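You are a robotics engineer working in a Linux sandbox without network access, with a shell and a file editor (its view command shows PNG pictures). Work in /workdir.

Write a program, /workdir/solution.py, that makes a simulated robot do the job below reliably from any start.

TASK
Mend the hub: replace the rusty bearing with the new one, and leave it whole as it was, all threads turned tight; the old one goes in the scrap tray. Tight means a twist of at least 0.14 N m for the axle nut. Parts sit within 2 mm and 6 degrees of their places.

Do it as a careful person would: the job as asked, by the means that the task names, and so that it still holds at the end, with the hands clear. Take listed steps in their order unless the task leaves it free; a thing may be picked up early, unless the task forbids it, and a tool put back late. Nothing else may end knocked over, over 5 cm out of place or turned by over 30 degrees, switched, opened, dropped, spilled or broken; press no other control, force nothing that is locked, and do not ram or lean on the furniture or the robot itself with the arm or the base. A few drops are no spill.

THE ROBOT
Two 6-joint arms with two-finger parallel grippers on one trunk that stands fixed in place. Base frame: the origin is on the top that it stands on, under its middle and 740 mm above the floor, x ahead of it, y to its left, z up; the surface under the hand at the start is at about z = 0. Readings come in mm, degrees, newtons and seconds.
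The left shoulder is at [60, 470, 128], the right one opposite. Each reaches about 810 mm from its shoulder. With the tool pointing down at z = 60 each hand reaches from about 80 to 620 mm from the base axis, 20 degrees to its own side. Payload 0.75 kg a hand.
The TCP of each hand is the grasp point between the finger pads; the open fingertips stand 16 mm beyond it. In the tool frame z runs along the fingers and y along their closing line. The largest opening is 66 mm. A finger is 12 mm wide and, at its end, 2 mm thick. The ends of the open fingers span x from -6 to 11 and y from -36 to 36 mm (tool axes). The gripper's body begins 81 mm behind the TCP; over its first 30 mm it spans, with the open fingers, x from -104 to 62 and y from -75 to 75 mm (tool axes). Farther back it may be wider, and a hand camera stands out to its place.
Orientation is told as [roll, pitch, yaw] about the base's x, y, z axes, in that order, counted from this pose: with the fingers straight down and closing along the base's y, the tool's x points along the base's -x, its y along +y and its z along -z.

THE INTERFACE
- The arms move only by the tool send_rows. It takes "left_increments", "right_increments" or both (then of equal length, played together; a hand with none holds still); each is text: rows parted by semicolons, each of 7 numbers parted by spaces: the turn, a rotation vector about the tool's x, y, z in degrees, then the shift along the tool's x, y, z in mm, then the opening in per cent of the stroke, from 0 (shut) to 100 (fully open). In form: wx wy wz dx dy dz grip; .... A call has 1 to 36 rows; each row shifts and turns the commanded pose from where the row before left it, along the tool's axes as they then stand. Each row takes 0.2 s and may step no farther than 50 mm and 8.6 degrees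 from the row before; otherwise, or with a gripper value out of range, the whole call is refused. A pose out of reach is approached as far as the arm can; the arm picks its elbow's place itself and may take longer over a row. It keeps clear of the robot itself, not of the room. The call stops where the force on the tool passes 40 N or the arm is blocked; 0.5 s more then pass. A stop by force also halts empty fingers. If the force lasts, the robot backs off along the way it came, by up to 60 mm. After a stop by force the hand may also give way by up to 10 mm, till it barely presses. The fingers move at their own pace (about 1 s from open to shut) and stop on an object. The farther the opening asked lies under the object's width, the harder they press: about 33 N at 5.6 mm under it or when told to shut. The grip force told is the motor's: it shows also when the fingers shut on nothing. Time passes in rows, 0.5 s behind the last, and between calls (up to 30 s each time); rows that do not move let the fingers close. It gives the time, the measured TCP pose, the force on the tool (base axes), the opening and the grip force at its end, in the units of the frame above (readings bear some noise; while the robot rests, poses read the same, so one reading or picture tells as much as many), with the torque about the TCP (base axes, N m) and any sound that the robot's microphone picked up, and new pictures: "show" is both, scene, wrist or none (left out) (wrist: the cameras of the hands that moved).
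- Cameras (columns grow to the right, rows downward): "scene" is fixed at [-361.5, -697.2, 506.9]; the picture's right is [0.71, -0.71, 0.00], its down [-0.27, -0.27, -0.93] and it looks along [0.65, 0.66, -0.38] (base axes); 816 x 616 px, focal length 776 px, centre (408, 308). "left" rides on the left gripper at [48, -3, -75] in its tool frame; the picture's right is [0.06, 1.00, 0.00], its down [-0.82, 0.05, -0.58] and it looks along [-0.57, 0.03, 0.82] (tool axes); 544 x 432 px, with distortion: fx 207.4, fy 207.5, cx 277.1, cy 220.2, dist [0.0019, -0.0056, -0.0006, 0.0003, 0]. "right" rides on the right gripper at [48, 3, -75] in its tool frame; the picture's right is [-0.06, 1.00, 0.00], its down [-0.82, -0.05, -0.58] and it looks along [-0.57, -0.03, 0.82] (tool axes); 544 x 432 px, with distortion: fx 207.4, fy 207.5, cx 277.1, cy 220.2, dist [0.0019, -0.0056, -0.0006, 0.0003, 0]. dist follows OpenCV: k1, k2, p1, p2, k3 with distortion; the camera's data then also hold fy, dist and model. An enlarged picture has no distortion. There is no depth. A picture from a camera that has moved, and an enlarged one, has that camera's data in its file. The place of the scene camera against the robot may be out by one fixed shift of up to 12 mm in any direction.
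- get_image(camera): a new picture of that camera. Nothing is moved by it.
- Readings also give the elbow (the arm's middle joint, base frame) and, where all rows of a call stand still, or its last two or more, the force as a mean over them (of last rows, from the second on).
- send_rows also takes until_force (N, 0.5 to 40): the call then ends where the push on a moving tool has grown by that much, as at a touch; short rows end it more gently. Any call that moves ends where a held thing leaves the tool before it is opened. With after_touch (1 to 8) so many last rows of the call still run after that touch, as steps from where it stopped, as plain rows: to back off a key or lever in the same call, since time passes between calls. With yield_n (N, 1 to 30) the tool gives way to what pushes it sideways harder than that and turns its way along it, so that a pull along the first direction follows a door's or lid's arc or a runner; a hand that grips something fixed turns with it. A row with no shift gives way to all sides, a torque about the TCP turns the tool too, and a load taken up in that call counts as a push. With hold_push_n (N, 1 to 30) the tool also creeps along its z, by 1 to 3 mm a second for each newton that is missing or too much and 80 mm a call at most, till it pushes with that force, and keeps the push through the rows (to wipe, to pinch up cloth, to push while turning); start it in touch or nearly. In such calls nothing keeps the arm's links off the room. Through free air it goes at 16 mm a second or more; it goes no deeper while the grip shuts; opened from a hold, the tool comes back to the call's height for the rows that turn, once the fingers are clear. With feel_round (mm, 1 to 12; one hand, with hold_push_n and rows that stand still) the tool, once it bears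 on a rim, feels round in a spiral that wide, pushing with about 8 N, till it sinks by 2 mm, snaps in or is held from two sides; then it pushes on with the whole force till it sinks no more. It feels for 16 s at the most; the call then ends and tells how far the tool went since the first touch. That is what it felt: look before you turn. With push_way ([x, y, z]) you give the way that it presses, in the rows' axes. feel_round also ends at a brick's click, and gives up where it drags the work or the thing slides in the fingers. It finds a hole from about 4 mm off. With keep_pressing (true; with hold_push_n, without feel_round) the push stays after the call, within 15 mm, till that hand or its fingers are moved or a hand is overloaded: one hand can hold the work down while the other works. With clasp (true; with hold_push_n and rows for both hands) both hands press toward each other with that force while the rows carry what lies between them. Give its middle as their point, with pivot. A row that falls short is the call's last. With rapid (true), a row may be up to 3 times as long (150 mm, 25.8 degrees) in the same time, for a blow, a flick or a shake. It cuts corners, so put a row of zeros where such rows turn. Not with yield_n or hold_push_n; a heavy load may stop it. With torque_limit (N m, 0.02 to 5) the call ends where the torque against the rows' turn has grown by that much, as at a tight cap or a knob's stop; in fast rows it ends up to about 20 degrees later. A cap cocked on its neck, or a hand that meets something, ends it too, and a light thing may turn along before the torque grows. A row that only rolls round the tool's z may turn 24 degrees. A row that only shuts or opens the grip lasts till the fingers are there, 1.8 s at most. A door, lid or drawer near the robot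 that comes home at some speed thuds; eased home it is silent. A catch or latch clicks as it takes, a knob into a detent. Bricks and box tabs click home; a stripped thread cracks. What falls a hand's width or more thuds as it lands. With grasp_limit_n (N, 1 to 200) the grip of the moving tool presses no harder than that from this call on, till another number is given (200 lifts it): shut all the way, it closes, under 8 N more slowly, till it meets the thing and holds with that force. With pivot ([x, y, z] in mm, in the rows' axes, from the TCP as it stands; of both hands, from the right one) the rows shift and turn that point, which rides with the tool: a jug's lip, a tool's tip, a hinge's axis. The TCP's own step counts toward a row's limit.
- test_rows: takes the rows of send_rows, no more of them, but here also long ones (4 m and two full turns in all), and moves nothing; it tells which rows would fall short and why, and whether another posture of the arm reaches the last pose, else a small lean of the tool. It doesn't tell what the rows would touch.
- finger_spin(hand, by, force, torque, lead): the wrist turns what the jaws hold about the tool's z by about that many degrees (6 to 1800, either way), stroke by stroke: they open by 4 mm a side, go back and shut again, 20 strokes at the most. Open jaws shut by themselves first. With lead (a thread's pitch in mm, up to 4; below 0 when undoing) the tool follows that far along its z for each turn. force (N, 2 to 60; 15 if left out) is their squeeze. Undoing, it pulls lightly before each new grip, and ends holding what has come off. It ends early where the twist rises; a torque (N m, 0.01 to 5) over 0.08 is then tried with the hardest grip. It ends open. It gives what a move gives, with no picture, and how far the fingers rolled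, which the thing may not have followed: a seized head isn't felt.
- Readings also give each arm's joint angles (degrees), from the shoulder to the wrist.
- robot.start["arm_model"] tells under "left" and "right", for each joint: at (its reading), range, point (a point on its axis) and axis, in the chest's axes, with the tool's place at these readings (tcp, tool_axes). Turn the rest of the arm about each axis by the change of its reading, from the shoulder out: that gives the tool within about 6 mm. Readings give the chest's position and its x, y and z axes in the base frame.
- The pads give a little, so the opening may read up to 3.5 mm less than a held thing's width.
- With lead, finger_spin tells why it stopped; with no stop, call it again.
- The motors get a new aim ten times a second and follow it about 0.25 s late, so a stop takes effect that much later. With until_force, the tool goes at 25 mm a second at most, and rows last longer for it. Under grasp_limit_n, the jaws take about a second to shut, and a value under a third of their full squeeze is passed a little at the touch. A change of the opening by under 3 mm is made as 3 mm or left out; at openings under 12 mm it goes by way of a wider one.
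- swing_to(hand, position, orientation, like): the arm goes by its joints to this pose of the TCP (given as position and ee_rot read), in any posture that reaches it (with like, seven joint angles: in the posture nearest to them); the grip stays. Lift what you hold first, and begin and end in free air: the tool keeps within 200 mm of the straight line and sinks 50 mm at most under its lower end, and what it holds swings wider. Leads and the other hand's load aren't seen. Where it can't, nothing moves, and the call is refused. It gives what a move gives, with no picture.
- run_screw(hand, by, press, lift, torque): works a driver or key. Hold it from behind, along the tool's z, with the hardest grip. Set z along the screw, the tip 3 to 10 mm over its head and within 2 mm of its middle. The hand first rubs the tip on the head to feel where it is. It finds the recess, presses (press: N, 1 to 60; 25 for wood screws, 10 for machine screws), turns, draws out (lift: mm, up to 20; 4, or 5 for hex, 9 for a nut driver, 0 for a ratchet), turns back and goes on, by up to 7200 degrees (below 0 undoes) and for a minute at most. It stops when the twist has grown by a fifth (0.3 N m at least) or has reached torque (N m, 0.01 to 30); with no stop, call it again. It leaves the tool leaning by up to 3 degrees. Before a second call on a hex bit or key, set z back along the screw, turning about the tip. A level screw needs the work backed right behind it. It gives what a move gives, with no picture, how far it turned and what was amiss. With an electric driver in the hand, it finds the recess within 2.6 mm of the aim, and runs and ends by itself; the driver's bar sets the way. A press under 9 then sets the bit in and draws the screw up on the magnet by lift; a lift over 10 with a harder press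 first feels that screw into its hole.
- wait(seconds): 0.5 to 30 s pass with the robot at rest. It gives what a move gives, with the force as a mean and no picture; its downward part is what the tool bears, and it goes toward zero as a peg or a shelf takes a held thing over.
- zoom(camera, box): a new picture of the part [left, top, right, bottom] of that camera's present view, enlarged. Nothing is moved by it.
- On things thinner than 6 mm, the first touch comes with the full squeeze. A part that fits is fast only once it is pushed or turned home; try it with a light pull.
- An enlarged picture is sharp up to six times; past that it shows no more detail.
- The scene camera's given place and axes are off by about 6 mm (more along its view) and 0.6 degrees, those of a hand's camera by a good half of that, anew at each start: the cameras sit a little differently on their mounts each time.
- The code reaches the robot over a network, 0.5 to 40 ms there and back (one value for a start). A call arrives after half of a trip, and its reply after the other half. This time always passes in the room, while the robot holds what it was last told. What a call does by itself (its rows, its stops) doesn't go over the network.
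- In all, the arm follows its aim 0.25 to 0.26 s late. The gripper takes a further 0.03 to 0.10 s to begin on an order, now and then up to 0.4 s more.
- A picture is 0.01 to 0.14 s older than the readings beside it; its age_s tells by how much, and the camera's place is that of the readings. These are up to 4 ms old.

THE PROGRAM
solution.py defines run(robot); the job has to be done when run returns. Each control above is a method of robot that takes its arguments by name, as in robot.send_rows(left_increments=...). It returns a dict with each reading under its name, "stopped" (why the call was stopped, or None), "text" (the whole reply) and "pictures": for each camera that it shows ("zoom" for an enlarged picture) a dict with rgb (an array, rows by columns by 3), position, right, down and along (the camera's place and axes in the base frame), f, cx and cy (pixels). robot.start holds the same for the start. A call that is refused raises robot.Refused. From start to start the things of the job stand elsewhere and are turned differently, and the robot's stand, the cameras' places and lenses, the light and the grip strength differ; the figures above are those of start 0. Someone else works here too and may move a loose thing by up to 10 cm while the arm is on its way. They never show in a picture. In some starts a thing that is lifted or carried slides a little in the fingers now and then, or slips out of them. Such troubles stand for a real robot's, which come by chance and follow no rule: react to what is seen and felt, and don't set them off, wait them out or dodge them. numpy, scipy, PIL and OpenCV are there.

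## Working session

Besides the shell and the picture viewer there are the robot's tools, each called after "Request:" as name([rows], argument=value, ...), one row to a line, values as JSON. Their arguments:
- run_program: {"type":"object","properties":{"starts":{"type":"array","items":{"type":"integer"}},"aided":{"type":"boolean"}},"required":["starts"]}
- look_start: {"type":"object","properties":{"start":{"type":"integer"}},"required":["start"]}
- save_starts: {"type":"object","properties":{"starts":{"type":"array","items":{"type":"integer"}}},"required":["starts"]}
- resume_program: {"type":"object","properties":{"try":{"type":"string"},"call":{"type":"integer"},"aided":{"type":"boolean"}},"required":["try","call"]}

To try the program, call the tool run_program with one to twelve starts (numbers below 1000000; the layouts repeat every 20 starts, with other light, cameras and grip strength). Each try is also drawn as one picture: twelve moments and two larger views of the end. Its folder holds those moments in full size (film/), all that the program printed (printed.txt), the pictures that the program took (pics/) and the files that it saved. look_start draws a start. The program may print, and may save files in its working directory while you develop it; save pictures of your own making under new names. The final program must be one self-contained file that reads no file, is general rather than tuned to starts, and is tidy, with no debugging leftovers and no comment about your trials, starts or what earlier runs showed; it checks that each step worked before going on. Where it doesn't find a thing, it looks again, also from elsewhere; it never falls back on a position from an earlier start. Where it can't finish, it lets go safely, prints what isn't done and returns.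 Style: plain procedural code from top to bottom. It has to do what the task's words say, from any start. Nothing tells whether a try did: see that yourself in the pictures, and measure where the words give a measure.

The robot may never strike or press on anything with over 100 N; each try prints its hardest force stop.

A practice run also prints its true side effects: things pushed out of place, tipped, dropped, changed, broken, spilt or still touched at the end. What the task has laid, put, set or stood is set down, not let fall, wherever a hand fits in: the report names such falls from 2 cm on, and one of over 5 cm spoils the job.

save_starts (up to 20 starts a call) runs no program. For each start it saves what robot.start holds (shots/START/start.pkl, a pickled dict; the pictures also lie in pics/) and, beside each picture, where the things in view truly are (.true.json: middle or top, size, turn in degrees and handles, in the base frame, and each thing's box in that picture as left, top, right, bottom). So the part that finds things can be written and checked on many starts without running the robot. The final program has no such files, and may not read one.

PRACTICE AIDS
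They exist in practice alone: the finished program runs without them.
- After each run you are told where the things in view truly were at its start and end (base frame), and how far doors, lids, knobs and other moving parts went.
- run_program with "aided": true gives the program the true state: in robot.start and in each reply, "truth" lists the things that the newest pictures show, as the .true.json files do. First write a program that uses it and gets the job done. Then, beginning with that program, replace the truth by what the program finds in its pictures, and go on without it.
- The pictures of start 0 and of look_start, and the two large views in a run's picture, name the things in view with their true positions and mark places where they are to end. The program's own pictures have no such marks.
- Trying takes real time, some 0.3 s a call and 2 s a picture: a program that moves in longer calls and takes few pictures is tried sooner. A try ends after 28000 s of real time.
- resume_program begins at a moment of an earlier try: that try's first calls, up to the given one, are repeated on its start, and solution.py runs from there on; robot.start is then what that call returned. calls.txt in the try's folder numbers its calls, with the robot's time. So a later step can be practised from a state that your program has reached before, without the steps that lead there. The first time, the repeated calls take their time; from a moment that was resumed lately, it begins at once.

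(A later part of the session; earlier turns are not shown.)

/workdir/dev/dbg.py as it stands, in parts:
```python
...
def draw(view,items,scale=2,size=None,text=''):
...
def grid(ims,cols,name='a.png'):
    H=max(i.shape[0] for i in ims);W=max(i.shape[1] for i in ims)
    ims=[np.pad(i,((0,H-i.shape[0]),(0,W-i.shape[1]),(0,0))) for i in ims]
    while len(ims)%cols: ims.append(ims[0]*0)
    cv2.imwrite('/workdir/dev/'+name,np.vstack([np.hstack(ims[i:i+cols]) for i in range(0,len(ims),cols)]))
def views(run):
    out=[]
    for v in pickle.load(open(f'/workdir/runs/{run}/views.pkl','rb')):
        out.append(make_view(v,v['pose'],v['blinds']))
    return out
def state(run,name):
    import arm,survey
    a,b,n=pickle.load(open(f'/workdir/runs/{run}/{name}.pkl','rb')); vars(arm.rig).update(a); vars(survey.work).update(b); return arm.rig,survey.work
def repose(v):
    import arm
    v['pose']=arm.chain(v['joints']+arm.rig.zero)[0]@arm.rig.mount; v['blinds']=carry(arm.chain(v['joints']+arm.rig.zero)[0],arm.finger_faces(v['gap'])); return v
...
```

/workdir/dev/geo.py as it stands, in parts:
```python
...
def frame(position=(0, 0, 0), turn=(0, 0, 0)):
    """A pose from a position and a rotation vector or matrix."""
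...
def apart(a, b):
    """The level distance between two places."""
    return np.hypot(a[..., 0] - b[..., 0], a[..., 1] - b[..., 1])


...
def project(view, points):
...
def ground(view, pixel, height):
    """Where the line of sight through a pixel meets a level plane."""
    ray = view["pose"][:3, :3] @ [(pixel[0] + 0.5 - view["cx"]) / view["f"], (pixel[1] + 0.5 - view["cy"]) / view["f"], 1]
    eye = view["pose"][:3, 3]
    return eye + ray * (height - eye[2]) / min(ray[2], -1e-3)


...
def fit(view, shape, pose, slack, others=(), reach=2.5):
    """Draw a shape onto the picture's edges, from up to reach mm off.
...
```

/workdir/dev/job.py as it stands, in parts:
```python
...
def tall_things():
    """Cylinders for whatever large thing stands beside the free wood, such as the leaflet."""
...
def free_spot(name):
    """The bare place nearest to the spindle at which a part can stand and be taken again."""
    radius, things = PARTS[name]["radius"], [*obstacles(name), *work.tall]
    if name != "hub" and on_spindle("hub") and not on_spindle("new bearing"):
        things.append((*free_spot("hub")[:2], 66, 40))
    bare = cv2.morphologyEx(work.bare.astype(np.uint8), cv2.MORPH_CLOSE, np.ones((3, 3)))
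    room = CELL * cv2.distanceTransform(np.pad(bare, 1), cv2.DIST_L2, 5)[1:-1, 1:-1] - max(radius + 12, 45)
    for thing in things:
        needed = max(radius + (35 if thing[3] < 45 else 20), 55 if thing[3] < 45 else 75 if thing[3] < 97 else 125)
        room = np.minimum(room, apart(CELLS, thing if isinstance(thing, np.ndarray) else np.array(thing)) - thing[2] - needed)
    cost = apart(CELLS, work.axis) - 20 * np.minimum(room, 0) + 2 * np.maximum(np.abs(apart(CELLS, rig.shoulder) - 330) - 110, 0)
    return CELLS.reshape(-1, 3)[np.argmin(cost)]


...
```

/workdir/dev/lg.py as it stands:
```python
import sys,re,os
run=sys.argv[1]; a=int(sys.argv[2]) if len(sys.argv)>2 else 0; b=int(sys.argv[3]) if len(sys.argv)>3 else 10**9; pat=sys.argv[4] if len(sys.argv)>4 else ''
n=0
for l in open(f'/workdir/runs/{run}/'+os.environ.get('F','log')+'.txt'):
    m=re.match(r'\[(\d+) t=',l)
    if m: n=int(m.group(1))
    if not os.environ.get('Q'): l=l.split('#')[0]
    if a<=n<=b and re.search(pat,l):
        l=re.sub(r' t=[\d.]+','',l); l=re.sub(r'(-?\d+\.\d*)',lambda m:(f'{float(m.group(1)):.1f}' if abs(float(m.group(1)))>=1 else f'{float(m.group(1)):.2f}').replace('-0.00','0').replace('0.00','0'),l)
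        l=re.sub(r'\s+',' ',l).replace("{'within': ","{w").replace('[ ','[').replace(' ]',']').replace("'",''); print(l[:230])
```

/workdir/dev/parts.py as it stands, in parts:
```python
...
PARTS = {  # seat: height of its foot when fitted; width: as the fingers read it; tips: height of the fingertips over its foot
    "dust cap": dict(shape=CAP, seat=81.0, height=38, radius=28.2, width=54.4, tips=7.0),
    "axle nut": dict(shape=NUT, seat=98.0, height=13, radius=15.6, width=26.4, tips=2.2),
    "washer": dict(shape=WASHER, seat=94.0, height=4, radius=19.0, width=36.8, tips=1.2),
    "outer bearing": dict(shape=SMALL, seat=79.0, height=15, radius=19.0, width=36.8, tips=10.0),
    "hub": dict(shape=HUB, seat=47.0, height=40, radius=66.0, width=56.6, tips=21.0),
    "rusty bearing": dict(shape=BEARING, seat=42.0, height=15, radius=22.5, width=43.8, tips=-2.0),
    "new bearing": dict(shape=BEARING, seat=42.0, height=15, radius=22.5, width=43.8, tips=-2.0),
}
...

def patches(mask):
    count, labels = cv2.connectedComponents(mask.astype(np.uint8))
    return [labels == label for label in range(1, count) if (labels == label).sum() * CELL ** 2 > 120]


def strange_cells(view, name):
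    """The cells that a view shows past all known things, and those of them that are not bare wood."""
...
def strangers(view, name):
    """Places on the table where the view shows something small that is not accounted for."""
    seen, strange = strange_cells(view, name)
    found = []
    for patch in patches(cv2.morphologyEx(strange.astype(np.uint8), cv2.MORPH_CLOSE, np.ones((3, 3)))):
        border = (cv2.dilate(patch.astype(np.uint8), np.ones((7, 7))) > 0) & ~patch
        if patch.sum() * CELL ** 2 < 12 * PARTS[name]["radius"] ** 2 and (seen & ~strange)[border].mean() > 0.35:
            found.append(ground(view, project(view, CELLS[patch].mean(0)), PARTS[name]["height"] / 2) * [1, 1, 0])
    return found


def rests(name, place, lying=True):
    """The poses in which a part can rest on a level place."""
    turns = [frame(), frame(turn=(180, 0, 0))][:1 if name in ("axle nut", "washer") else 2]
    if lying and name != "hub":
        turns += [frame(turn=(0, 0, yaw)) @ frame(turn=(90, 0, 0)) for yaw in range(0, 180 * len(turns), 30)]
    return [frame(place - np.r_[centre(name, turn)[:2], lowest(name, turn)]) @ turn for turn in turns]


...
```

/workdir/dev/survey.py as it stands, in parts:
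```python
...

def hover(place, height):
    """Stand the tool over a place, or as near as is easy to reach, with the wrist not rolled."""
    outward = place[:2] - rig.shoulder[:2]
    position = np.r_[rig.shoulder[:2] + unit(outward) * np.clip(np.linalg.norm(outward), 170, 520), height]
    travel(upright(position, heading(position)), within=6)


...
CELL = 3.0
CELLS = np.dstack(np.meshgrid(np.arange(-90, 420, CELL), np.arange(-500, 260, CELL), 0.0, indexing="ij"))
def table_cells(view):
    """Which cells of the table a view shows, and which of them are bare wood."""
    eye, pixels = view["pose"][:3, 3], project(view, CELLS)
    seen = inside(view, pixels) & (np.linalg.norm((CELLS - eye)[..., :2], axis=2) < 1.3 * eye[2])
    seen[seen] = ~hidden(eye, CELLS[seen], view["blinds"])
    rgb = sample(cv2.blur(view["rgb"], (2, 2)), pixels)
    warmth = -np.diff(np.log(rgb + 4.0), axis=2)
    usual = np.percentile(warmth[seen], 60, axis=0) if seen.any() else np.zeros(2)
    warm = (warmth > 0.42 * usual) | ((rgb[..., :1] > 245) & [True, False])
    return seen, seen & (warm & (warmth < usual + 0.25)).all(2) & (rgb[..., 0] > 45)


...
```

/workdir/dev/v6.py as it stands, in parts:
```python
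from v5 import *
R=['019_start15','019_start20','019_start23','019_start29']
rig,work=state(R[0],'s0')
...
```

View /workdir/dev/a.png

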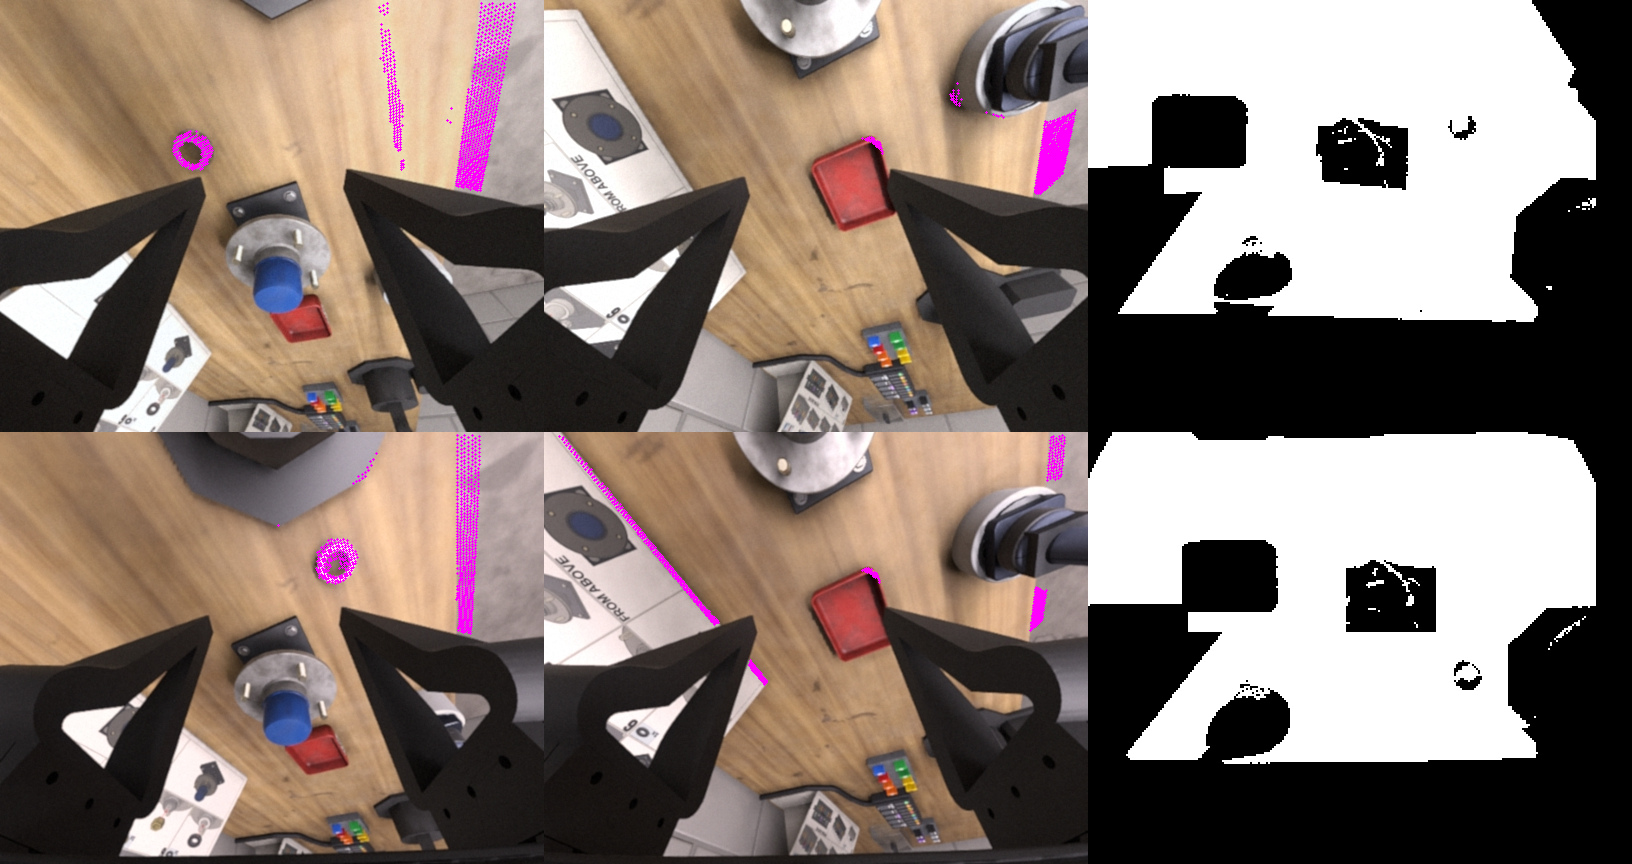

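```bash
cd /workdir/dev; python - <<'EOF'
s=open('survey.py').read()
s=s.replace("warm = (warmth > 0.42 * usual) | ((rgb[..., :1] > 245) & [True, False])","warm = warmth > usual * np.where(rgb[..., :1] > 230, [0.0, 0.3], 0.42)")
open('survey.py','w').write(s)
s=open('parts.py').read()
old=s[s.index('    seen, strange = strange_cells(view, name)\n    found = []'):s.index('def rests(')]
new='''    seen, strange = strange_cells(view, name)
    table, found = closed(work.bare, 19), []
    for patch in patches(closed(strange, 3)):
        middle, border = CELLS[patch].mean(0), (cv2.dilate(patch.astype(np.uint8), np.ones((7, 7))) > 0) & ~patch
        compact = apart(CELLS[patch], middle).max() < PARTS[name]["radius"] + PARTS[name]["height"] + 8
        if compact and table[patch].mean() > 0.4 and (seen & ~strange)[border].mean() > 0.35:
            found.append(ground(view, project(view, middle), PARTS[name]["height"] / 2) * [1, 1, 0])
    return found


'''
s=s.replace(old,new).replace('def patches(mask):','''def closed(mask, size):
    return cv2.morphologyEx(np.pad(mask, size).astype(np.uint8), cv2.MORPH_CLOSE, np.ones((size, size)))[size:-size, size:-size] > 0


def patches(mask):''')
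s=s.replace('''        hover(place, height)
        if apart(place''','''        try:
            hover(place, height)
        except RuntimeError:
            continue
        if apart(place''')
open('parts.py','w').write(s)
s=open('job.py').read()
s=s.replace('''    bare = cv2.morphologyEx(work.bare.astype(np.uint8), cv2.MORPH_CLOSE, np.ones((3, 3)))
    room = CELL * cv2.distanceTransform(np.pad(bare, 1), cv2.DIST_L2, 5)[1:-1, 1:-1] - max(radius + 12, 45)''','''    bare = np.pad(closed(work.bare, 3), 1).astype(np.uint8)
    room = CELL * cv2.distanceTransform(bare, cv2.DIST_L2, 5)[1:-1, 1:-1] - max(radius + 12, 45)''')
s=s.replace("things.append((*free_spot(\"hub\")[:2], 66, 40))","things.append(np.r_[free_spot(\"hub\")[:2], 66, 40])").replace("thing if isinstance(thing, np.ndarray) else np.array(thing)","thing")
open('job.py','w').write(s)
EOF
python - <<'EOF'
import sys; sys.path.insert(0,'/workdir/dev')
from dbg import *
from job import *
for run in ('019_start15','019_start29','019_start20','019_start23'):
    rig,work=state(run,'s0'); work.bare=work.bare>0; work.axis=work.stand[:2,3]; nb=work.poses.pop('new bearing'); work.tall=tall_things()
    print(run,nb[:2,3],len(work.tall))
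    for v in [v for v in views(run) if 'dist' in v][2:]:
        print([p[:2].round().tolist() for p in strangers(repose(v),'new bearing')],end=' ')
    print()
EOF
```

```text
019_start15 [ 230.03 -299.02] 49
[] [[231.0, -299.0]] [[18.0, -311.0], [229.0, -299.0]] [[13.0, -240.0], [225.0, -301.0]] [[61.0, 13.0], [169.0, 27.0]] [[236.0, -282.0]] [] 
019_start29 [281.68 -74.72] 36
[] [[289.0, -69.0]] [[244.0, -88.0], [272.0, -72.0]] [[275.0, -75.0]] [[150.0, 81.0], [275.0, -76.0]] [[279.0, -75.0]] [[285.0, -86.0]] 
019_start20 [ 138.16 -229.04] 32
[[139.0, -229.0]] [[136.0, -228.0]] [[140.0, -230.0]] [] [[64.0, 13.0], [175.0, 70.0]] [[63.0, 13.0]] [] 
019_start23 [  55.12 -307.49] 30
[[53.0, -308.0]] [[9.0, -369.0], [54.0, -307.0]] [[57.0, -326.0]] [] [[151.0, -19.0]] [] [] 
```

Request:
run_program(starts=[101,102,112,109], aided=true)

```text
start 101: the program ran to its end; ended at 942 s after 779 calls; force stops 0; side effects: none; picture: runs/023_start101/film.png
truly, at the start (base frame, mm): new bearing middle [13.0, -137.0, 8.0], turned -58.0 degrees; trailer hub middle [125.0, -100.0, 67.0], turned -90.0 degrees; dust cap middle [125.0, -100.0, 100.0], turned -90.0 degrees; scrap tray top [155.0, 130.0, 4.0], turned -90.0 degrees; fuse holder middle [220.0, 645.0, 10.0], turned -90.0 degrees; leaflet middle [490.0, -62.0, 133.0], turned -87.0 degrees; pushrod middle [230.0, -640.0, 42.0], turned -90.0 degrees; pushrod middle [230.0, -680.0, 42.0], turned -90.0 degrees; pushrod middle [230.0, -720.0, 42.0], turned -90.0 degrees
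truly, at the end (base frame, mm): trailer hub middle [125.0, -99.0, 67.0], turned -98.0 degrees; dust cap middle [125.0, -99.0, 100.0], turned -87.0 degrees; rusty bearing middle [158.0, 109.0, 12.0], turned -84.0 degrees; scrap tray top [155.0, 130.0, 4.0], turned -90.0 degrees; scrap tray middle [155.0, 130.0, 14.0], turned -90.0 degrees; fuse holder middle [220.0, 645.0, 10.0], turned -90.0 degrees; leaflet middle [490.0, -62.0, 133.0], turned -87.0 degrees
done

start 102: the program ran to its end; ended at 598 s after 571 calls; force stops 0; side effects: none; picture: runs/023_start102/film.png
truly, at the start (base frame, mm): new bearing middle [140.0, -231.0, 8.0], turned -54.0 degrees; trailer hub middle [175.0, -100.0, 67.0], turned -90.0 degrees; dust cap middle [175.0, -100.0, 100.0], turned -90.0 degrees; scrap tray top [205.0, 130.0, 4.0], turned -90.0 degrees; fuse holder middle [270.0, 645.0, 10.0], turned -90.0 degrees; leaflet middle [473.0, -102.0, 133.0], turned -96.0 degrees; pushrod middle [280.0, -640.0, 42.0], turned -90.0 degrees; pushrod middle [280.0, -680.0, 42.0], turned -90.0 degrees; pushrod middle [280.0, -720.0, 42.0], turned -90.0 degrees
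truly, at the end (base frame, mm): new bearing middle [140.0, -231.0, 8.0], turned -54.0 degrees; trailer hub middle [24.0, -159.0, 20.0], turned -82.0 degrees; small bearing middle [309.0, -64.0, 8.0], turned -107.0 degrees; thrust washer middle [275.0, -289.0, 2.0], turned -125.0 degrees; axle nut middle [214.0, -256.0, 7.0], turned -36.0 degrees; dust cap middle [278.0, -201.0, 19.0], turned -116.0 degrees; rusty bearing middle [175.0, -100.0, 50.0], turned -90.0 degrees; scrap tray top [205.0, 130.0, 4.0], turned -90.0 degrees; scrap tray middle [205.0, 130.0, 14.0], turned -90.0 degrees; fuse holder middle [270.0, 645.0, 10.0], turned -90.0 degrees; leaflet middle [473.0, -102.0, 133.0], turned -96.0 degrees
rusty bearing: it is not where it was; looking again
rusty bearing: it is not where it was; looking again
rusty bearing: it is not where it was; looking again
rusty bearing: it is not where it was; looking again
rusty bearing: it is not where it was; looking again
rusty bearing: it is not where it was; looking again
rusty bearing: it is not where it was; looking again
rusty bearing: it is not where it was; looking again
RuntimeError: it would not go as it should

start 112: the program ran to its end; ended at 451 s after 471 calls; force stops 1, the hardest at 48 N; side effects: none; picture: runs/023_start112/film.png
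truly, at the start (base frame, mm): new bearing middle [-8.0, -349.0, 8.0], turned -22.0 degrees; trailer hub middle [175.0, -200.0, 67.0], turned -90.0 degrees; dust cap middle [175.0, -200.0, 100.0], turned -90.0 degrees; scrap tray top [205.0, 30.0, 4.0], turned -90.0 degrees; leaflet middle [517.0, -338.0, 133.0], turned -78.0 degrees; fuse holder middle [270.0, 545.0, 10.0], turned -90.0 degrees; pushrod middle [280.0, -740.0, 42.0], turned -90.0 degrees; pushrod middle [280.0, -780.0, 42.0], turned -90.0 degrees; leaflet middle [624.0, 780.0, 133.0], turned -90.0 degrees
truly, at the end (base frame, mm): new bearing middle [-8.0, -349.0, 8.0], turned -22.0 degrees; trailer hub middle [175.0, -199.0, 67.0], turned -84.0 degrees; small bearing middle [175.0, -200.0, 88.0], turned -84.0 degrees; thrust washer middle [175.0, -200.0, 97.0], turned -84.0 degrees; axle nut middle [269.0, -86.0, 14.0], turned -29.0 degrees; dust cap middle [35.0, -186.0, 19.0], turned -54.0 degrees; scrap tray top [205.0, 30.0, 4.0], turned -90.0 degrees; scrap tray middle [205.0, 30.0, 14.0], turned -90.0 degrees; fuse holder middle [270.0, 545.0, 10.0], turned -90.0 degrees; leaflet middle [517.0, -338.0, 133.0], turned -78.0 degrees; leaflet middle [624.0, 780.0, 133.0], turned -90.0 degrees
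axle nut: the arm did not get through (it fell short); looking again
axle nut: it does not stand where it was put; looking again
axle nut: it does not stand where it was put; looking again
axle nut: it does not stand where it was put; looking again
axle nut: it does not stand where it was put; looking again
axle nut: it does not stand where it was put; looking again
axle nut: it does not stand where it was put; looking again
axle nut: it does not stand where it was put; looking again
RuntimeError: it would not go as it should

start 109: the program ran to its end; ended at 1184 s after 1048 calls; force stops 0; side effects: none; picture: runs/023_start109/film.png
truly, at the start (base frame, mm): new bearing middle [287.0, -80.0, 8.0], turned -169.0 degrees; trailer hub middle [175.0, -100.0, 67.0], turned -90.0 degrees; dust cap middle [175.0, -100.0, 100.0], turned -90.0 degrees; scrap tray top [205.0, 130.0, 4.0], turned -90.0 degrees; leaflet middle [483.0, -208.0, 133.0], turned -106.0 degrees; scrap tray middle [205.0, 130.0, 14.0], turned -90.0 degrees
truly, at the end (base frame, mm): new bearing middle [175.0, -100.0, 50.0], turned -150.0 degrees; trailer hub middle [175.0, -99.0, 67.0], turned -82.0 degrees; dust cap middle [175.0, -99.0, 100.0], turned -70.0 degrees; rusty bearing middle [205.0, 109.0, 12.0], turned -88.0 degrees; scrap tray top [205.0, 130.0, 4.0], turned -90.0 degrees; scrap tray middle [205.0, 130.0, 14.0], turned -90.0 degrees; leaflet middle [483.0, -208.0, 133.0], turned -106.0 degrees; fuse holder middle [270.0, 645.0, 10.0], turned -90.0 degrees
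new bearing: it does not go down to its seat; looking again
hub: it does not go down to its seat; looking again
hub: something is in the way of the fingers; looking again
hub: something is in the way of the fingers; looking again
hub: something is in the way of the fingers; looking again
dust cap: it does not go down to its seat; looking again
done
```

```bash
cd /workdir; python dev/lg.py 023_start102 0 999 'rusty' | head -8; echo; python dev/lg.py 023_start112 60 260 'RAISED|STOP|KEPT|checked|locate|get_clear|find|seek|choose|lift|haul' | cut -c1-260 | head -30
```

```text
[349] choose_grip (rusty bearing) -> (74.6, 66) 
[353] locate (rusty bearing, {}, ([175.9 -99.0 42.0 0 0 -0.42]), 8, (3, 3, 0.40, 0.80, 0.80, 3), (.)) -> ([176.5 -98.2 41.9 -1.1 -0.23 -0.24], 0) 
[353] measure (rusty bearing, 8) -> False 
[353] take_off (rusty bearing) RAISED it is not where it was /rusty 175 -100 50 t0 y-90 
[357] get_clear (rusty bearing) -> [175.9 -99.0 42.0] 
[359] locate (rusty bearing, {}, [22], 2, (1, 1, 1.5, 3, 3, 3), (.)) -> ([176.2 -98.8 42.0 -2.3 -0.89 -0.31], 0) 
[359] locate (rusty bearing, {}, [12], 25, (4, 4, 2, 6, 6, 6), (.)) -> ([182.5 -96.6 24.9 0.65 -0.01 0], 0) 
[359] seek_on_stand (rusty bearing) -> False 

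[72] haul (dust cap, [29.7 -180.6 23.6 -0.11 -0.31 -84.0]) -> None | tool [31.2 -181.9 71.6 -0.30 -0.07 -84.3] gap 54.4 F [1.3, 0.90, 3.5] 
[73] locate (dust cap, {}, ([1.6 -0.09 23.6 0.30 0.15 -120.2]), 3, (2, 1, 1.5, 2, 3, 3), (), (0, 2)) -> ([2.0 0 22.9 0.52 0.08 -120.0], 0.84) 
[85] locate (dust cap, {}, ([31.6 -181.3 0.60 0 0 36.0]), 10, (3, 3, 0.40, 0.80, 0.80, 3), (.)) -> ([31.4 -181.5 1.2 0.08 -0.05 36.5], 0.88) 
[85] KEPT s1 
[88] checked_spot (axle nut) -> [240.0 -323.0 0] 
[88] choose_grip (axle nut) -> (60.9, 66) 
[91] locate (axle nut, {}, ([173.5 -195.3 98.0 0 0 0.90]), 8, (3, 3, 0.40, 0.80, 0.80, 3), (., ., ., ., .)) -> ([174.4 -193.6 98.7 0.10 0.02 1.0], 0.97) 
[98] locate (axle nut, {}, ([174.4 -193.6 98.7 0.10 0.02 1.0]), 3, (3, 3, 0.40, 0.80, 0.80, 3), (., ., ., ., .)) -> ([174.1 -193.5 99.2 0.19 -0.04 1.0], 0.99) 
[170] haul (axle nut, [239.7 -323.9 18.7 0.04 0.28 -140.8]) -> None | tool [178.5 -204.6 139.6 -0.13 0.09 56.8] gap 26.2 F [1.6, 7.7, -1.2] 
[171] locate (axle nut, {}, ([-0.87 0.56 18.7 -0.21 0.19 -180.0]), 3, (2, 1, 1.5, 2, 3, 3), (), (0, 2)) -> ([-2.9 -0.27 18.2 0.05 -0.05 -178.1], 0.95) 
[173] move ([237.6 -324.7 27.2 -0.01 -0.06 -140.8]) RAISED the arm did not get through (it fell short) /axle 202 -227 106 t1 y151 
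[173] take_off (axle nut) RAISED the arm did not get through (it fell short) /axle 202 -227 106 t1 y151 
[175] STOPPED stopped in row 12 (right hand): the force on the tool passed its limit at 48 N (the readings are from after the stop); the commanded pose is now the measured one 
[175] haul (axle nut, [262.4 -85.5 18.2 0.02 -0.06 -117.8]) RAISED the hand met something on the way /axle 226 -235 88 t15 y-148 
[179] get_clear (axle nut) -> [226.9 -230.0 60.1] 
[182] locate (axle nut, {}, ([174.0 -194.0 98.0 0 0 0.90], [174.0 -194.0 101.2 0 0 0.90], [174.0 -194.0 104.4 0 0 0.90], [174.0 -194.0 107.6 0 0 0.90], [174.0 -194.0 110.8 0 0 0.90]), 2, (1, 1, 1.5, 3, 3, 3), (., ., ., ., .)) -> (
[182] locate (axle nut, {}, [8], 25, (4, 4, 2, 6, 6, 6), (., ., ., ., .)) -> ([188.6 -206.6 63.9 1.5 -0.92 32.6], 0.38) 
[182] seek_on_stand (axle nut) -> False 
[185] locate (axle nut, {}, [7], 25, (4, 4, 2, 6, 6, 6), (., ., ., ., .)) -> ([280.7 -242.9 12.5 -15.6 55.1 15.8], 0.65) 
[185] locate (new bearing, {}, ([274.3 -248.5 0 0 0 0]), 25, (4, 4, 2, 6, 6, 6), (., ., ., ., .)) -> ([285.7 -250.7 -0.53 -2.9 2.1 -0.15], 0.09) 
[185] locate (dust cap, {}, ([274.3 -248.5 0 0 0 0]), 25, (4, 4, 2, 6, 6, 6), (., ., ., ., .)) -> ([253.1 -230.3 -0.34 0.12 1.8 -1.6], 0.12) 
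[185] find (axle nut, [226.9 -230.0 60.1]) -> None 
[187] checked_spot (axle nut) -> [264.0 -83.0 0] 
[187] choose_grip (axle nut) -> (-74.2, 66) 
[192] locate (axle nut, {}, ([280.7 -242.9 12.5 -15.6 55.1 15.8]), 8, (3, 3, 0.40, 0.80, 0.80, 3), (., ., ., ., .)) -> ([278.9 -244.0 12.6 -15.7 55.1 15.9], 0.99) 
[199] locate (axle nut, {}, ([278.9 -244.0 12.6 -15.7 55.1 15.9]), 3, (3, 3, 0.40, 0.80, 0.80, 3), (., ., ., ., .)) -> ([279.5 -243.2 12.9 -15.7 55.1 15.9], 0.97) 
[203] haul (axle nut, [262.1 -85.8 23.7 -9.1 -17.3 -117.8]) -> None | tool [261.7 -86.5 72.8 -9.2 -17.2 -118.0] gap 30.1 F [-3.4, -8.0, 0.80] 
[204] locate (axle nut, {}, ([6.3 -0.42 9.2 -57.3 0.01 90.0]), 3, (2, 1, 1.5, 2, 3, 3), (), (0, 2)) -> ([6.4 -0.09 8.8 57.3 0.16 90.2], 0.98) 
[215] locate (axle nut, {}, ([265.2 -82.0 0.83 0 0 152.2]), 10, (3, 3, 0.40, 0.80, 0.80, 3), ()) -> ([270.4 -72.6 0.79 0.18 -0.12 154.4], 0.22) 
[215] take_off (axle nut) RAISED it does not stand where it was put /axle 270 -86 14 t90 y-28 
```

```bash
cd /workdir; python dev/lg.py 023_start109 0 1100 'RAISED|STOP|KEPT|lower_on|TEXT' | cut -c1-200;  python dev/lg.py 023_start101 0 1100 'lower_on|TEXT' | cut -c1-200
```

```text
[33] KEPT s0 
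[51] TEXT [heard: pop] 
[79] KEPT s1 
[185] KEPT s2 
[226] KEPT s3 
[272] KEPT s4 
[343] KEPT s5 
[412] KEPT s6 
[464] lower_on (new bearing) -> 4.0 
[493] put_on (new bearing) RAISED it does not go down to its seat /new b 174 -99 121 t0 y-149 
[567] lower_on (new bearing) -> 0.93 
[571] KEPT s7 
[605] lower_on (hub) -> 44.0 
[616] put_on (hub) RAISED it does not go down to its seat /trail 174 -97 138 t1 y-89 
[647] put_on (hub) RAISED something is in the way of the fingers /trail 20 -156 20 t0 y-82 
[663] put_on (hub) RAISED something is in the way of the fingers /trail 20 -156 20 t0 y-82 
[679] put_on (hub) RAISED something is in the way of the fingers /trail 20 -156 20 t0 y-82 
[738] lower_on (hub) -> 0.39 
[744] KEPT s8 
[782] lower_on (outer bearing) -> -1.2 
[786] KEPT s9 
[816] lower_on (washer) -> 0.39 
[820] KEPT s10 
[849] lower_on (axle nut) -> 0.73 
[911] STOPPED stopped in row 31 (right hand): the torque grew by the amount asked; the commanded pose is now the measured one 
[920] KEPT s11 
[963] lower_on (dust cap) -> 4.0 
[976] put_on (dust cap) RAISED it does not go down to its seat /dust 175 -99 136 t0 y-47 
[1035] lower_on (dust cap) -> 0.91 
[1044] TEXT [heard: snap] 
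[1048] KEPT s12 
[57] TEXT [heard: pop] 
[491] lower_on (new bearing) -> 0.61 
[550] lower_on (hub) -> 0.27 
[597] lower_on (outer bearing) -> -0.31 
[627] lower_on (washer) -> 0.79 
[660] lower_on (axle nut) -> 1.5 
[770] lower_on (dust cap) -> 1.3 
[775] TEXT [heard: snap] 
```

```bash
cd /workdir; for r in "456 466" "594 607" "636 650" "672 692" "955 965"; do F=steps python dev/lg.py 023_start109 $r | cut -c1-130; echo; done;  python dev/lg.py 023_start109 570 700 'choose|locate \(hub' | cut -c1-200
```

```text
[456] 5 [170.8 -92.9 77.7 -1.0 0.78 -105.8] gap 42.8 F [-0.10, -3.1, 0.60] Tz 0.10 /new b 175 -100 63 t1 y-151 
[457] 5 [170.8 -92.7 74.9 -0.93 0.75 -105.7] gap 42.8 F [1.5, 1.8, 0.50] Tz 0.09 /new b 175 -100 60 t1 y-151 
[458] 5 [170.7 -92.7 73.4 -0.84 0.72 -105.4] gap 42.8 F [1.6, 1.9, 1.9] Tz 0.13 /new b 175 -100 58 t1 y-150 
[459] 5 [170.9 -92.7 70.8 -1.0 0.78 -105.8] gap 42.8 F [0.60, 1.3, 1.6] Tz 0.07 /new b 175 -100 56 t1 y-151 
[460] 5 [170.9 -92.5 68.2 -0.95 0.74 -105.3] gap 42.8 F [-1.0, -1.3, 1.9] Tz 0.15 /new b 175 -100 53 t1 y-150 
[461] 5 [171.2 -92.8 66.1 -1.0 0.79 -105.9] gap 42.8 F [-0.30, -1.7, 2.1] Tz 0.12 /new b 175 -100 51 t1 y-151 
[462] 5 [170.5 -93.0 64.7 -1.0 0.89 -105.9] gap 42.8 F [0.70, -3.9, 3.5] Tz 0.11 /new b 175 -100 50 t1 y-151 
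[463] 5 [171.0 -92.4 63.9 -0.95 0.77 -106.0] gap 42.8 F [0.20, -5.2, 7.1] Tz 0.14 /new b 175 -100 50 t0 y-151 
[464] 5 [170.7 -92.6 62.7 -1.1 0.58 -105.4] gap 42.8 F [-0.30, -5.2, 10.0] Tz 0.21 /new b 175 -100 50 t0 y-150 
[465] 5 [170.8 -92.7 67.1 -1.4 0.53 -104.9] gap 42.8 F [0.70, -0.20, -6.2] Tz 0.07 /new b 175 -100 54 t0 y-149 
[466] 5 [170.8 -92.5 69.3 -1.3 0.69 -104.8] gap 42.8 F [0.60, -1.1, -5.8] Tz 0.12 /new b 175 -100 56 t0 y-149 

[594] 4 [169.8 -94.0 155.5 0.22 0.17 -89.6] gap 56.7 F [1.3, 1.1, -6.6] Tz 0.06 /trail 175 -99 131 t0 y-89 
[595] 4 [170.2 -93.3 155.1 0.13 -0.03 -89.5] gap 56.7 F [0.50, 2.4, -6.1] Tz 0.03 /trail 175 -99 131 t0 y-89 
[596] 1 [169.5 -93.0 152.3 0.34 -0.32 -89.6] gap 56.7 F [0.60, 4.0, -2.4] Tz -0.09 /trail 174 -98 129 t0 y-89 
[597] 1 [169.9 -93.0 151.7 0.24 -0.33 -89.5] gap 56.7 F [-0.10, -0.40, -2.3] Tz 0.03 /trail 175 -98 128 t0 y-89 
[598] 1 [169.9 -92.5 150.8 0.14 -0.43 -89.5] gap 56.7 F [0.10, -0.10, -1.6] Tz 0.04 /trail 175 -98 127 t0 y-89 
[599] 1 [170.1 -92.5 147.8 0.14 -0.53 -89.5] gap 56.7 F [0.90, -0.90, -1.8] Tz 0.06 /trail 175 -98 124 t0 y-89 
[600] 1 [170.1 -92.4 146.0 0.14 -0.53 -89.6] gap 56.7 F [0.50, 0.40, -1.4] Tz 0.08 /trail 175 -98 122 t0 y-89 
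[601] 1 [170.3 -92.3 143.1 0.14 -0.53 -89.6] gap 56.7 F [0.30, 0.60, -0.80] Tz 0.07 /trail 175 -98 119 t0 y-89 
[602] 1 [169.9 -92.9 141.0 0.13 -0.43 -89.6] gap 56.7 F [0.40, 0.30, -2.0] Tz 0.09 /trail 175 -98 117 t0 y-89 
[603] 1 [169.9 -93.0 138.8 0.13 -0.53 -89.6] gap 56.7 F [0.70, 0.50, -2.3] Tz 0.06 /trail 175 -98 115 t0 y-89 
[604] 1 [170.2 -92.5 136.2 0.13 -0.53 -89.6] gap 56.7 F [-0.10, 0.60, -2.2] Tz 0.04 /trail 175 -98 112 t0 y-89 
[605] 1 [170.3 -92.3 134.5 0.12 -0.52 -89.6] gap 56.7 F [-0.10, 0, -1.1] Tz 0 /trail 175 -97 111 t0 y-89 
[606] 1 [169.8 -92.8 136.4 0.21 -0.22 -89.6] gap 56.7 F [0.60, 2.1, -11.7] Tz 0 /trail 175 -98 113 t0 y-89 
[607] 1 [169.9 -92.3 138.7 0.22 -0.22 -89.6] gap 56.7 F [1.0, 1.2, -11.9] Tz 0.01 /trail 175 -98 115 t0 y-89 

[636] 2 [12.1 -152.1 190.2 0.34 -0.33 -81.5] gap 65.9 F [-0.40, 0.30, -4.4] Tz 0.01 /trail 20 -157 20 t0 y-81 
[638] 2 [15.7 -153.1 155.6 -0.14 -0.12 -81.7] gap 65.9 F [-1.5, 0.60, 2.4] Tz -0.13 /trail 20 -157 20 t0 y-81 
[640] 4 [15.8 -151.8 63.5 -0.20 0.14 -80.1] gap 65.9 F [-0.80, 0.70, 2.7] Tz -0.17 /trail 20 -157 20 t0 y-81 
[642] 1 [14.7 -150.9 51.7 0.01 -0.03 -79.6] gap 65.9 F [-1.5, 0.70, 3.0] Tz -0.08 /trail 20 -157 20 t0 y-81 
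[643] 1 [15.3 -150.7 45.1 -0.09 -0.15 -79.5] gap 65.9 F [-0.40, 0, 3.8] Tz 0.04 /trail 20 -157 20 t0 y-81 
[644] 1 [15.4 -151.1 39.8 -0.11 -0.15 -79.6] gap 65.9 F [-0.20, 1.4, 3.8] Tz 0.08 /trail 20 -157 20 t0 y-81 
[645] 1 [15.7 -152.2 32.9 -0.10 0.16 -79.7] gap 65.9 F [-0.20, -3.0, 4.8] Tz 0.05 /trail 20 -157 20 t0 y-81 
[646] 1 [15.7 -152.2 32.8 -0.10 0.16 -79.7] gap 65.9 F [1.0, -6.4, 18.0] Tz 0.21 /trail 20 -157 20 t0 y-82 
[647] 1 [15.5 -151.7 32.8 -0.08 0.06 -79.7] gap 65.9 F [0.90, -10.0, 34.4] Tz 0.32 /trail 20 -156 20 t0 y-82 
[648] 1 [15.9 -151.9 32.9 -0.17 0.04 -79.7] gap 65.9 F [-0.70, -2.2, -2.0] Tz -0.07 /trail 20 -156 20 t0 y-82 
[649] 1 [16.2 -152.2 32.9 -0.20 0.13 -79.6] gap 65.9 F [-0.60, -3.6, -0.80] Tz -0.08 /trail 20 -156 20 t0 y-82 
[650] 5 [16.1 -153.1 154.9 0.01 0.14 -79.2] gap 65.9 F [-1.1, 1.0, -4.0] Tz -0.06 /trail 20 -156 20 t0 y-82 

[672] 13 [15.3 -152.3 62.7 -0.26 -0.08 -159.1] gap 65.9 F [-0.20, 1.4, 3.9] Tz 0.08 /trail 20 -156 20 t0 y-82 
[674] 1 [19.5 -152.8 52.2 -0.03 -0.21 -159.4] gap 65.9 F [-1.6, 1.2, 3.1] Tz -0.08 /trail 20 -156 20 t0 y-82 
[675] 1 [18.3 -152.5 51.5 -0.16 -0.16 -159.0] gap 65.9 F [2.2, -7.5, 0.80] Tz 0.05 /trail 20 -156 20 t0 y-82 
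[676] 1 [18.4 -152.1 45.4 -0.14 -0.25 -158.9] gap 65.9 F [-0.70, 0.50, 3.7] Tz -0.02 /trail 20 -156 20 t0 y-82 
[677] 1 [18.6 -152.4 39.4 -0.16 -0.26 -158.8] gap 65.9 F [-0.70, 1.8, 3.1] Tz -0.06 /trail 20 -156 20 t0 y-82 
[678] 1 [18.4 -151.7 33.4 -0.18 -0.26 -158.9] gap 65.9 F [-0.90, 1.0, 3.0] Tz -0.01 /trail 20 -156 20 t0 y-82 
[679] 1 [18.4 -151.7 32.9 -0.28 -0.30 -159.0] gap 65.9 F [0.30, -1.5, 17.4] Tz 0.13 /trail 20 -156 20 t0 y-82 
[680] 1 [18.9 -152.1 33.0 -0.31 -0.21 -158.9] gap 65.9 F [-0.20, -3.7, -1.6] Tz -0.02 /trail 20 -156 20 t0 y-82 
[681] 1 [19.0 -152.1 32.8 -0.36 -0.12 -158.9] gap 65.9 F [0.10, -3.6, -1.1] Tz 0 /trail 20 -156 20 t0 y-82 
[682] 5 [18.2 -152.2 154.0 -0.19 -0.01 -159.1] gap 65.9 F [1.2, 0.90, -4.1] Tz -0.06 /trail 20 -156 20 t0 y-82 
[683] 1 [18.2 -152.1 154.9 -0.19 -0.01 -159.1] gap 65.9 F [0.40, 0.80, -4.9] Tz -0.09 /trail 20 -156 20 t0 y-82 
[684] 13 [14.7 -154.4 190.8 -0.07 0.22 -82.3] gap 65.9 F [0.70, 0.20, -5.0] Tz -0.11 /trail 20 -156 20 t0 y-82 
[686] 2 [13.8 -153.7 155.2 0.03 0.02 -81.6] gap 65.9 F [0.10, -0.40, 2.6] Tz -0.12 /trail 20 -156 20 t0 y-82 
[688] 16 [13.7 -153.5 79.4 -0.07 -0.30 8.5] gap 65.9 F [-0.60, 0.30, 3.4] Tz -0.14 /trail 20 -156 20 t0 y-82 
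[690] 1 [13.4 -154.4 68.3 -0.07 0.10 8.7] gap 65.9 F [0.40, 1.2, 3.7] Tz -0.11 /trail 20 -156 20 t0 y-82 
[691] 1 [13.5 -153.5 63.3 -0.09 0.10 8.7] gap 65.9 F [-0.20, 2.0, 3.5] Tz -0.11 /trail 20 -156 20 t0 y-82 
[692] 1 [13.9 -153.5 57.1 -0.18 -0.03 9.2] gap 65.9 F [-0.50, 0.90, 3.0] Tz -0.19 /trail 20 -156 20 t0 y-82 

[955] 1 [170.4 -94.9 124.1 -0.10 -0.47 -106.5] gap 54.2 F [-0.40, 0.70, 3.5] Tz -0.02 /dust 175 -99 120 t1 y-47 
[956] 1 [170.4 -95.0 121.7 -0.11 -0.47 -106.5] gap 54.2 F [-1.4, 0.80, 3.3] Tz -0.09 /dust 175 -99 118 t1 y-47 
[957] 1 [170.5 -94.3 119.2 -0.11 -0.47 -106.4] gap 54.2 F [-0.70, 0.70, 3.3] Tz -0.07 /dust 175 -99 115 t1 y-47 
[958] 1 [170.7 -94.5 116.9 -0.14 -0.57 -106.4] gap 54.2 F [-0.20, 0.30, 3.0] Tz -0.05 /dust 175 -99 113 t1 y-47 
[959] 1 [170.5 -94.5 114.8 -0.14 -0.56 -106.4] gap 54.2 F [-0.20, 0.50, 3.8] Tz -0.02 /dust 175 -99 111 t1 y-47 
[960] 1 [170.6 -94.2 111.8 -0.12 -0.47 -106.4] gap 54.2 F [-0.10, 0.40, 3.0] Tz -0.03 /dust 175 -99 108 t1 y-47 
[961] 1 [170.7 -94.1 109.9 -0.13 -0.46 -106.4] gap 54.2 F [-0.70, 0.90, 3.7] Tz -0.05 /dust 175 -99 106 t1 y-47 
[962] 1 [170.5 -94.6 108.5 -0.13 -0.46 -106.5] gap 54.2 F [-1.0, -1.5, 6.6] Tz -0.02 /dust 175 -99 105 t1 y-47 
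[963] 1 [170.5 -94.6 108.3 -0.15 -0.56 -106.5] gap 54.2 F [-0.30, -0.80, 11.4] Tz -0.02 /dust 175 -99 104 t0 y-47 
[964] 1 [170.1 -96.0 109.6 -0.05 -0.17 -106.4] gap 54.2 F [1.2, 0.90, -5.0] Tz 0 /dust 175 -100 106 t0 y-47 
[965] 1 [170.1 -95.6 112.7 -0.05 -0.17 -106.4] gap 54.2 F [-0.10, 1.2, -5.4] Tz -0.04 /dust 175 -100 109 t0 y-47 

[571] choose_grip (hub) -> (98.5, 66) 
[575] locate (hub, {}, ([17.5 -154.7 -0.81 0.06 -0.80 8.6]), 8, (3, 3, 0.40, 0.80, 0.80, 3), ()) -> ([17.6 -154.4 -0.60 0.13 -0.82 8.5], 0.52) 
[582] locate (hub, {}, ([17.6 -154.4 -0.60 0.13 -0.82 8.5]), 3, (3, 3, 0.40, 0.80, 0.80, 3), ()) -> ([17.8 -154.4 -0.64 0.08 -0.86 8.3], 0.53) 
[587] locate (hub, {}, ([1.1 0.47 37.2 -0.76 0.10 -90.0]), 3, (2, 1, 1.5, 2, 3, 3), (), (0, 2)) -> ([1.0 0.13 37.1 -1.0 -0.04 -90.1], 0.52) 
[587] locate (hub, {}, ([1.1 0.47 37.2 -0.76 0.10 -90.0], [1.1 0.47 37.2 -10.7 0.10 -90.0], [1.1 0.47 37.2 9.2 0.10 -90.0], [1.1 0.47 37.2 -20.3 0.10 -90.0], [1.1 0.47 37.2 18.9 0.10 -89.9]), 12, (3, 
[589] locate (hub, {}, ([1.0 0.13 37.1 -1.0 -0.04 -90.1]), 3, (2, 1, 1.5, 2, 3, 3), (), (0, 2)) -> ([1.6 0 43.1 -0.15 -0.06 -90.7], 0.55) 
[589] locate (hub, {}, ([1.0 0.13 37.1 -1.0 -0.04 -90.1], [1.0 0.13 37.1 -11.0 -0.04 -90.0], [1.0 0.13 37.1 8.9 -0.04 -90.1], [1.0 0.13 37.1 -20.6 -0.04 -90.0], [1.0 0.13 37.1 18.6 -0.04 -90.1]), 12, 
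[618] locate (hub, {}, ([1.6 0 43.1 -0.15 -0.06 -90.7]), 3, (2, 1, 1.5, 2, 3, 3), (), (0, 2)) -> ([1.2 0.15 44.1 -0.91 -0.01 -90.5], 0.47) 
[618] locate (hub, {}, ([1.6 0 43.1 -0.15 -0.06 -90.7], [1.6 0 43.1 -10.1 -0.06 -90.7], [1.6 0 43.1 9.8 -0.06 -90.7], [1.6 0 43.1 -19.7 -0.06 -90.6], [1.6 0 43.1 19.4 -0.06 -90.7]), 12, (3, 1, 3, 2, 6
[631] locate (hub, {}, ([15.1 -153.5 -0.47 0 0 8.8]), 10, (3, 3, 0.40, 0.80, 0.80, 3), ()) -> ([15.2 -153.1 -0.73 0.17 -0.87 9.0], 0.59) 
[639] locate (hub, {}, ([14.5 -154.2 0 0 0 0], [14.5 -154.2 40.0 0 0 0]), 25, (4, 4, 2, 6, 6, 6), ()) -> ([15.1 -152.7 22.8 0.18 0.74 9.9], 0.97) 
[639] choose_grip (hub) -> (99.9, 66) 
[641] locate (hub, {}, ([15.1 -152.7 22.8 0.18 0.74 9.9]), 8, (3, 3, 0.40, 0.80, 0.80, 3), ()) -> ([15.2 -152.6 23.0 0.23 -0.17 10.1], 0.94) 
[655] locate (hub, {}, ([14.6 -153.7 0 0 0 0], [14.6 -153.7 40.0 0 0 0]), 25, (4, 4, 2, 6, 6, 6), ()) -> ([15.0 -152.3 22.7 0.24 0.69 -8.7], 0.98) 
[655] choose_grip (hub) -> (171.3, 66) 
[657] locate (hub, {}, ([15.0 -152.3 22.7 0.24 0.69 -8.7]), 8, (3, 3, 0.40, 0.80, 0.80, 3), ()) -> ([13.9 -153.5 23.2 0.41 0.03 -8.8], 0.96) 
[671] locate (hub, {}, ([14.2 -153.8 0 0 0 0], [14.2 -153.8 40.0 0 0 0]), 25, (4, 4, 2, 6, 6, 6), ()) -> ([14.9 -152.5 22.7 0.18 0.71 20.8], 0.98) 
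[671] choose_grip (hub) -> (20.8, 66) 
[673] locate (hub, {}, ([14.9 -152.5 22.7 0.18 0.71 20.8]), 8, (3, 3, 0.40, 0.80, 0.80, 3), ()) -> ([16.7 -153.4 23.0 -0.25 -0.16 21.0], 0.97) 
[687] locate (hub, {}, ([14.6 -153.9 0 0 0 0], [14.6 -153.9 40.0 0 0 0]), 25, (4, 4, 2, 6, 6, 6), ()) -> ([14.8 -152.8 -1.2 0.02 -0.91 8.7], 0.65) 
[687] choose_grip (hub) -> (188.7, 66) 
[689] locate (hub, {}, ([14.8 -152.8 -1.2 0.02 -0.91 8.7]), 8, (3, 3, 0.40, 0.80, 0.80, 3), ()) -> ([13.9 -154.0 -0.45 0.67 0.25 8.9], 0.65) 
[696] locate (hub, {}, ([13.9 -154.0 -0.45 0.67 0.25 8.9]), 3, (3, 3, 0.40, 0.80, 0.80, 3), ()) -> ([13.9 -153.3 -0.61 0.87 0.15 8.8], 0.57) 
```

```bash
cd /workdir/dev; python lg.py 023_start109 412 464 'locate' | cut -c1-250; cat > v7.py <<'EOF'
from dbg import *
from job import *
import re
def cases(name,runs,least=.45):
    out=[]
    for run in runs:
        V=views(run); cur=None; seen=set()
        for l in open(f'../runs/{run}/log.txt'):
            m=re.search(r'\] view (\d+)',l)
            if m: k=int(m.group(1)); cur=V[k]
            if f'locate ({name}' in l and '->' in l and k not in seen:
                a=np.array(re.findall(r'-?\d+\.\d*',l.split('->')[1]),float)
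                if len(a)<7: continue
                held='(0, 2)' in l; seen.add(k)
                if held: p=cur['tool']@frame(a[:3],frame(turn=(-a[4],a[3],0))[:3,:3]@frame(turn=(0,0,a[5]))[:3,:3]@np.diag([1,-1,-1.]))
                else: p=frame(a[:3],frame(turn=(-a[4],a[3],0))[:3,:3]@frame(turn=(0,0,a[5]))[:3,:3])
                if a[6]>=least and abs(a[2]-22.8)>1: out.append([cur,p,[]])
    return out
if __name__=='__main__':
    C=cases('hub',['023_start101','023_start109','023_start102'])
    for c in C:
        if 40<c[1][2,3]<50: c[2]=[(SPINDLE,frame((*c[1][:2,3],0)))]
    print([(round(float(c[1][2,3])),round(float(fit(c[0],HUB,c[1],[2,2,1,1,1,1],c[2])[1]),2)) for c in C])
    grid([draw(c[0],[(HUB,c[1])]+c[2],scale=1) for c in [C[k] for k in (0,1,2,3,5,7)]],3)
EOF
python v7.py
```

```text
[412] locate (rusty bearing, {}, ([197.9 113.2 4.0 0 0 0]), 15, (3, 3, 1.5, 3.0, 3.0, 3), ()) -> ([198.5 114.8 2.7 -0.12 -1.7 -0.08], 0.57) 
[416] locate (new bearing, {}, ([282.4 -74.4 0.14 0.66 -1.5 -4.8]), 8, (3, 3, 0.40, 0.80, 0.80, 3), (., .)) -> ([282.8 -74.1 0.27 0.51 -1.7 -4.8], 0.73) 
[422] locate (new bearing, {}, ([282.8 -74.1 0.27 0.51 -1.7 -4.8]), 3, (3, 3, 0.40, 0.80, 0.80, 3), (., .)) -> ([283.1 -74.0 0.45 0.22 -1.7 -5.1], 0.66) 
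[429] locate (new bearing, {}, ([1.1 -0.06 17.6 -0.79 1.1 -119.9]), 3, (2, 1, 1.5, 2, 3, 3), (), (0, 2)) -> ([1.7 -0.12 17.3 -0.71 0.29 -119.8], 0.68) 
[429] locate (new bearing, {}, ([1.1 -0.06 17.6 -0.79 1.1 -119.9], [1.1 -0.06 17.6 -10.7 1.1 -119.6], [1.1 -0.06 17.6 9.2 1.1 -119.5], [1.1 -0.06 17.6 -20.3 1.1 -118.6], [1.1 -0.06 17.6 18.8 1.1 -118.2]), 12, (3, 1, 3, 2, 6, 3), (
[431] locate (new bearing, {}, ([1.7 -0.12 17.3 -0.71 0.29 -119.8]), 3, (2, 1, 1.5, 2, 3, 3), (), (0, 2)) -> ([2.4 -0.15 16.6 -0.47 0.92 -120.4], 0.67) 
[431] locate (new bearing, {}, ([1.7 -0.12 17.3 -0.71 0.29 -119.8], [1.7 -0.12 17.3 -10.7 0.29 -119.5], [1.7 -0.12 17.3 9.2 0.29 -119.5], [1.7 -0.12 17.3 -20.3 0.29 -118.3], [1.7 -0.12 17.3 18.9 0.29 -118.4]), 12, (3, 1, 3, 2, 6, 
[(47, 0.57), (48, 0.53), (97, 0.59), (-1, 0.58), (0, 0.59), (-1, 0.49), (23, 0.53), (124, 0.5), (48, 0.65), (47, 0.6), (47, 0.49), (75, 0.46), (-1, 0.57), (-1, 0.51), (-1, 0.53), (18, 0.52), (117, 0.54), (77, 0.47), (-1, 0.58), (-1, 0.65), (0, 0.64), (-1, 0.56), (20, 0.55), (124, 0.59), (47, 0.55), (47, 0.68), (46, 0.61), (78, 0.5), (-1, 0.59)]
```

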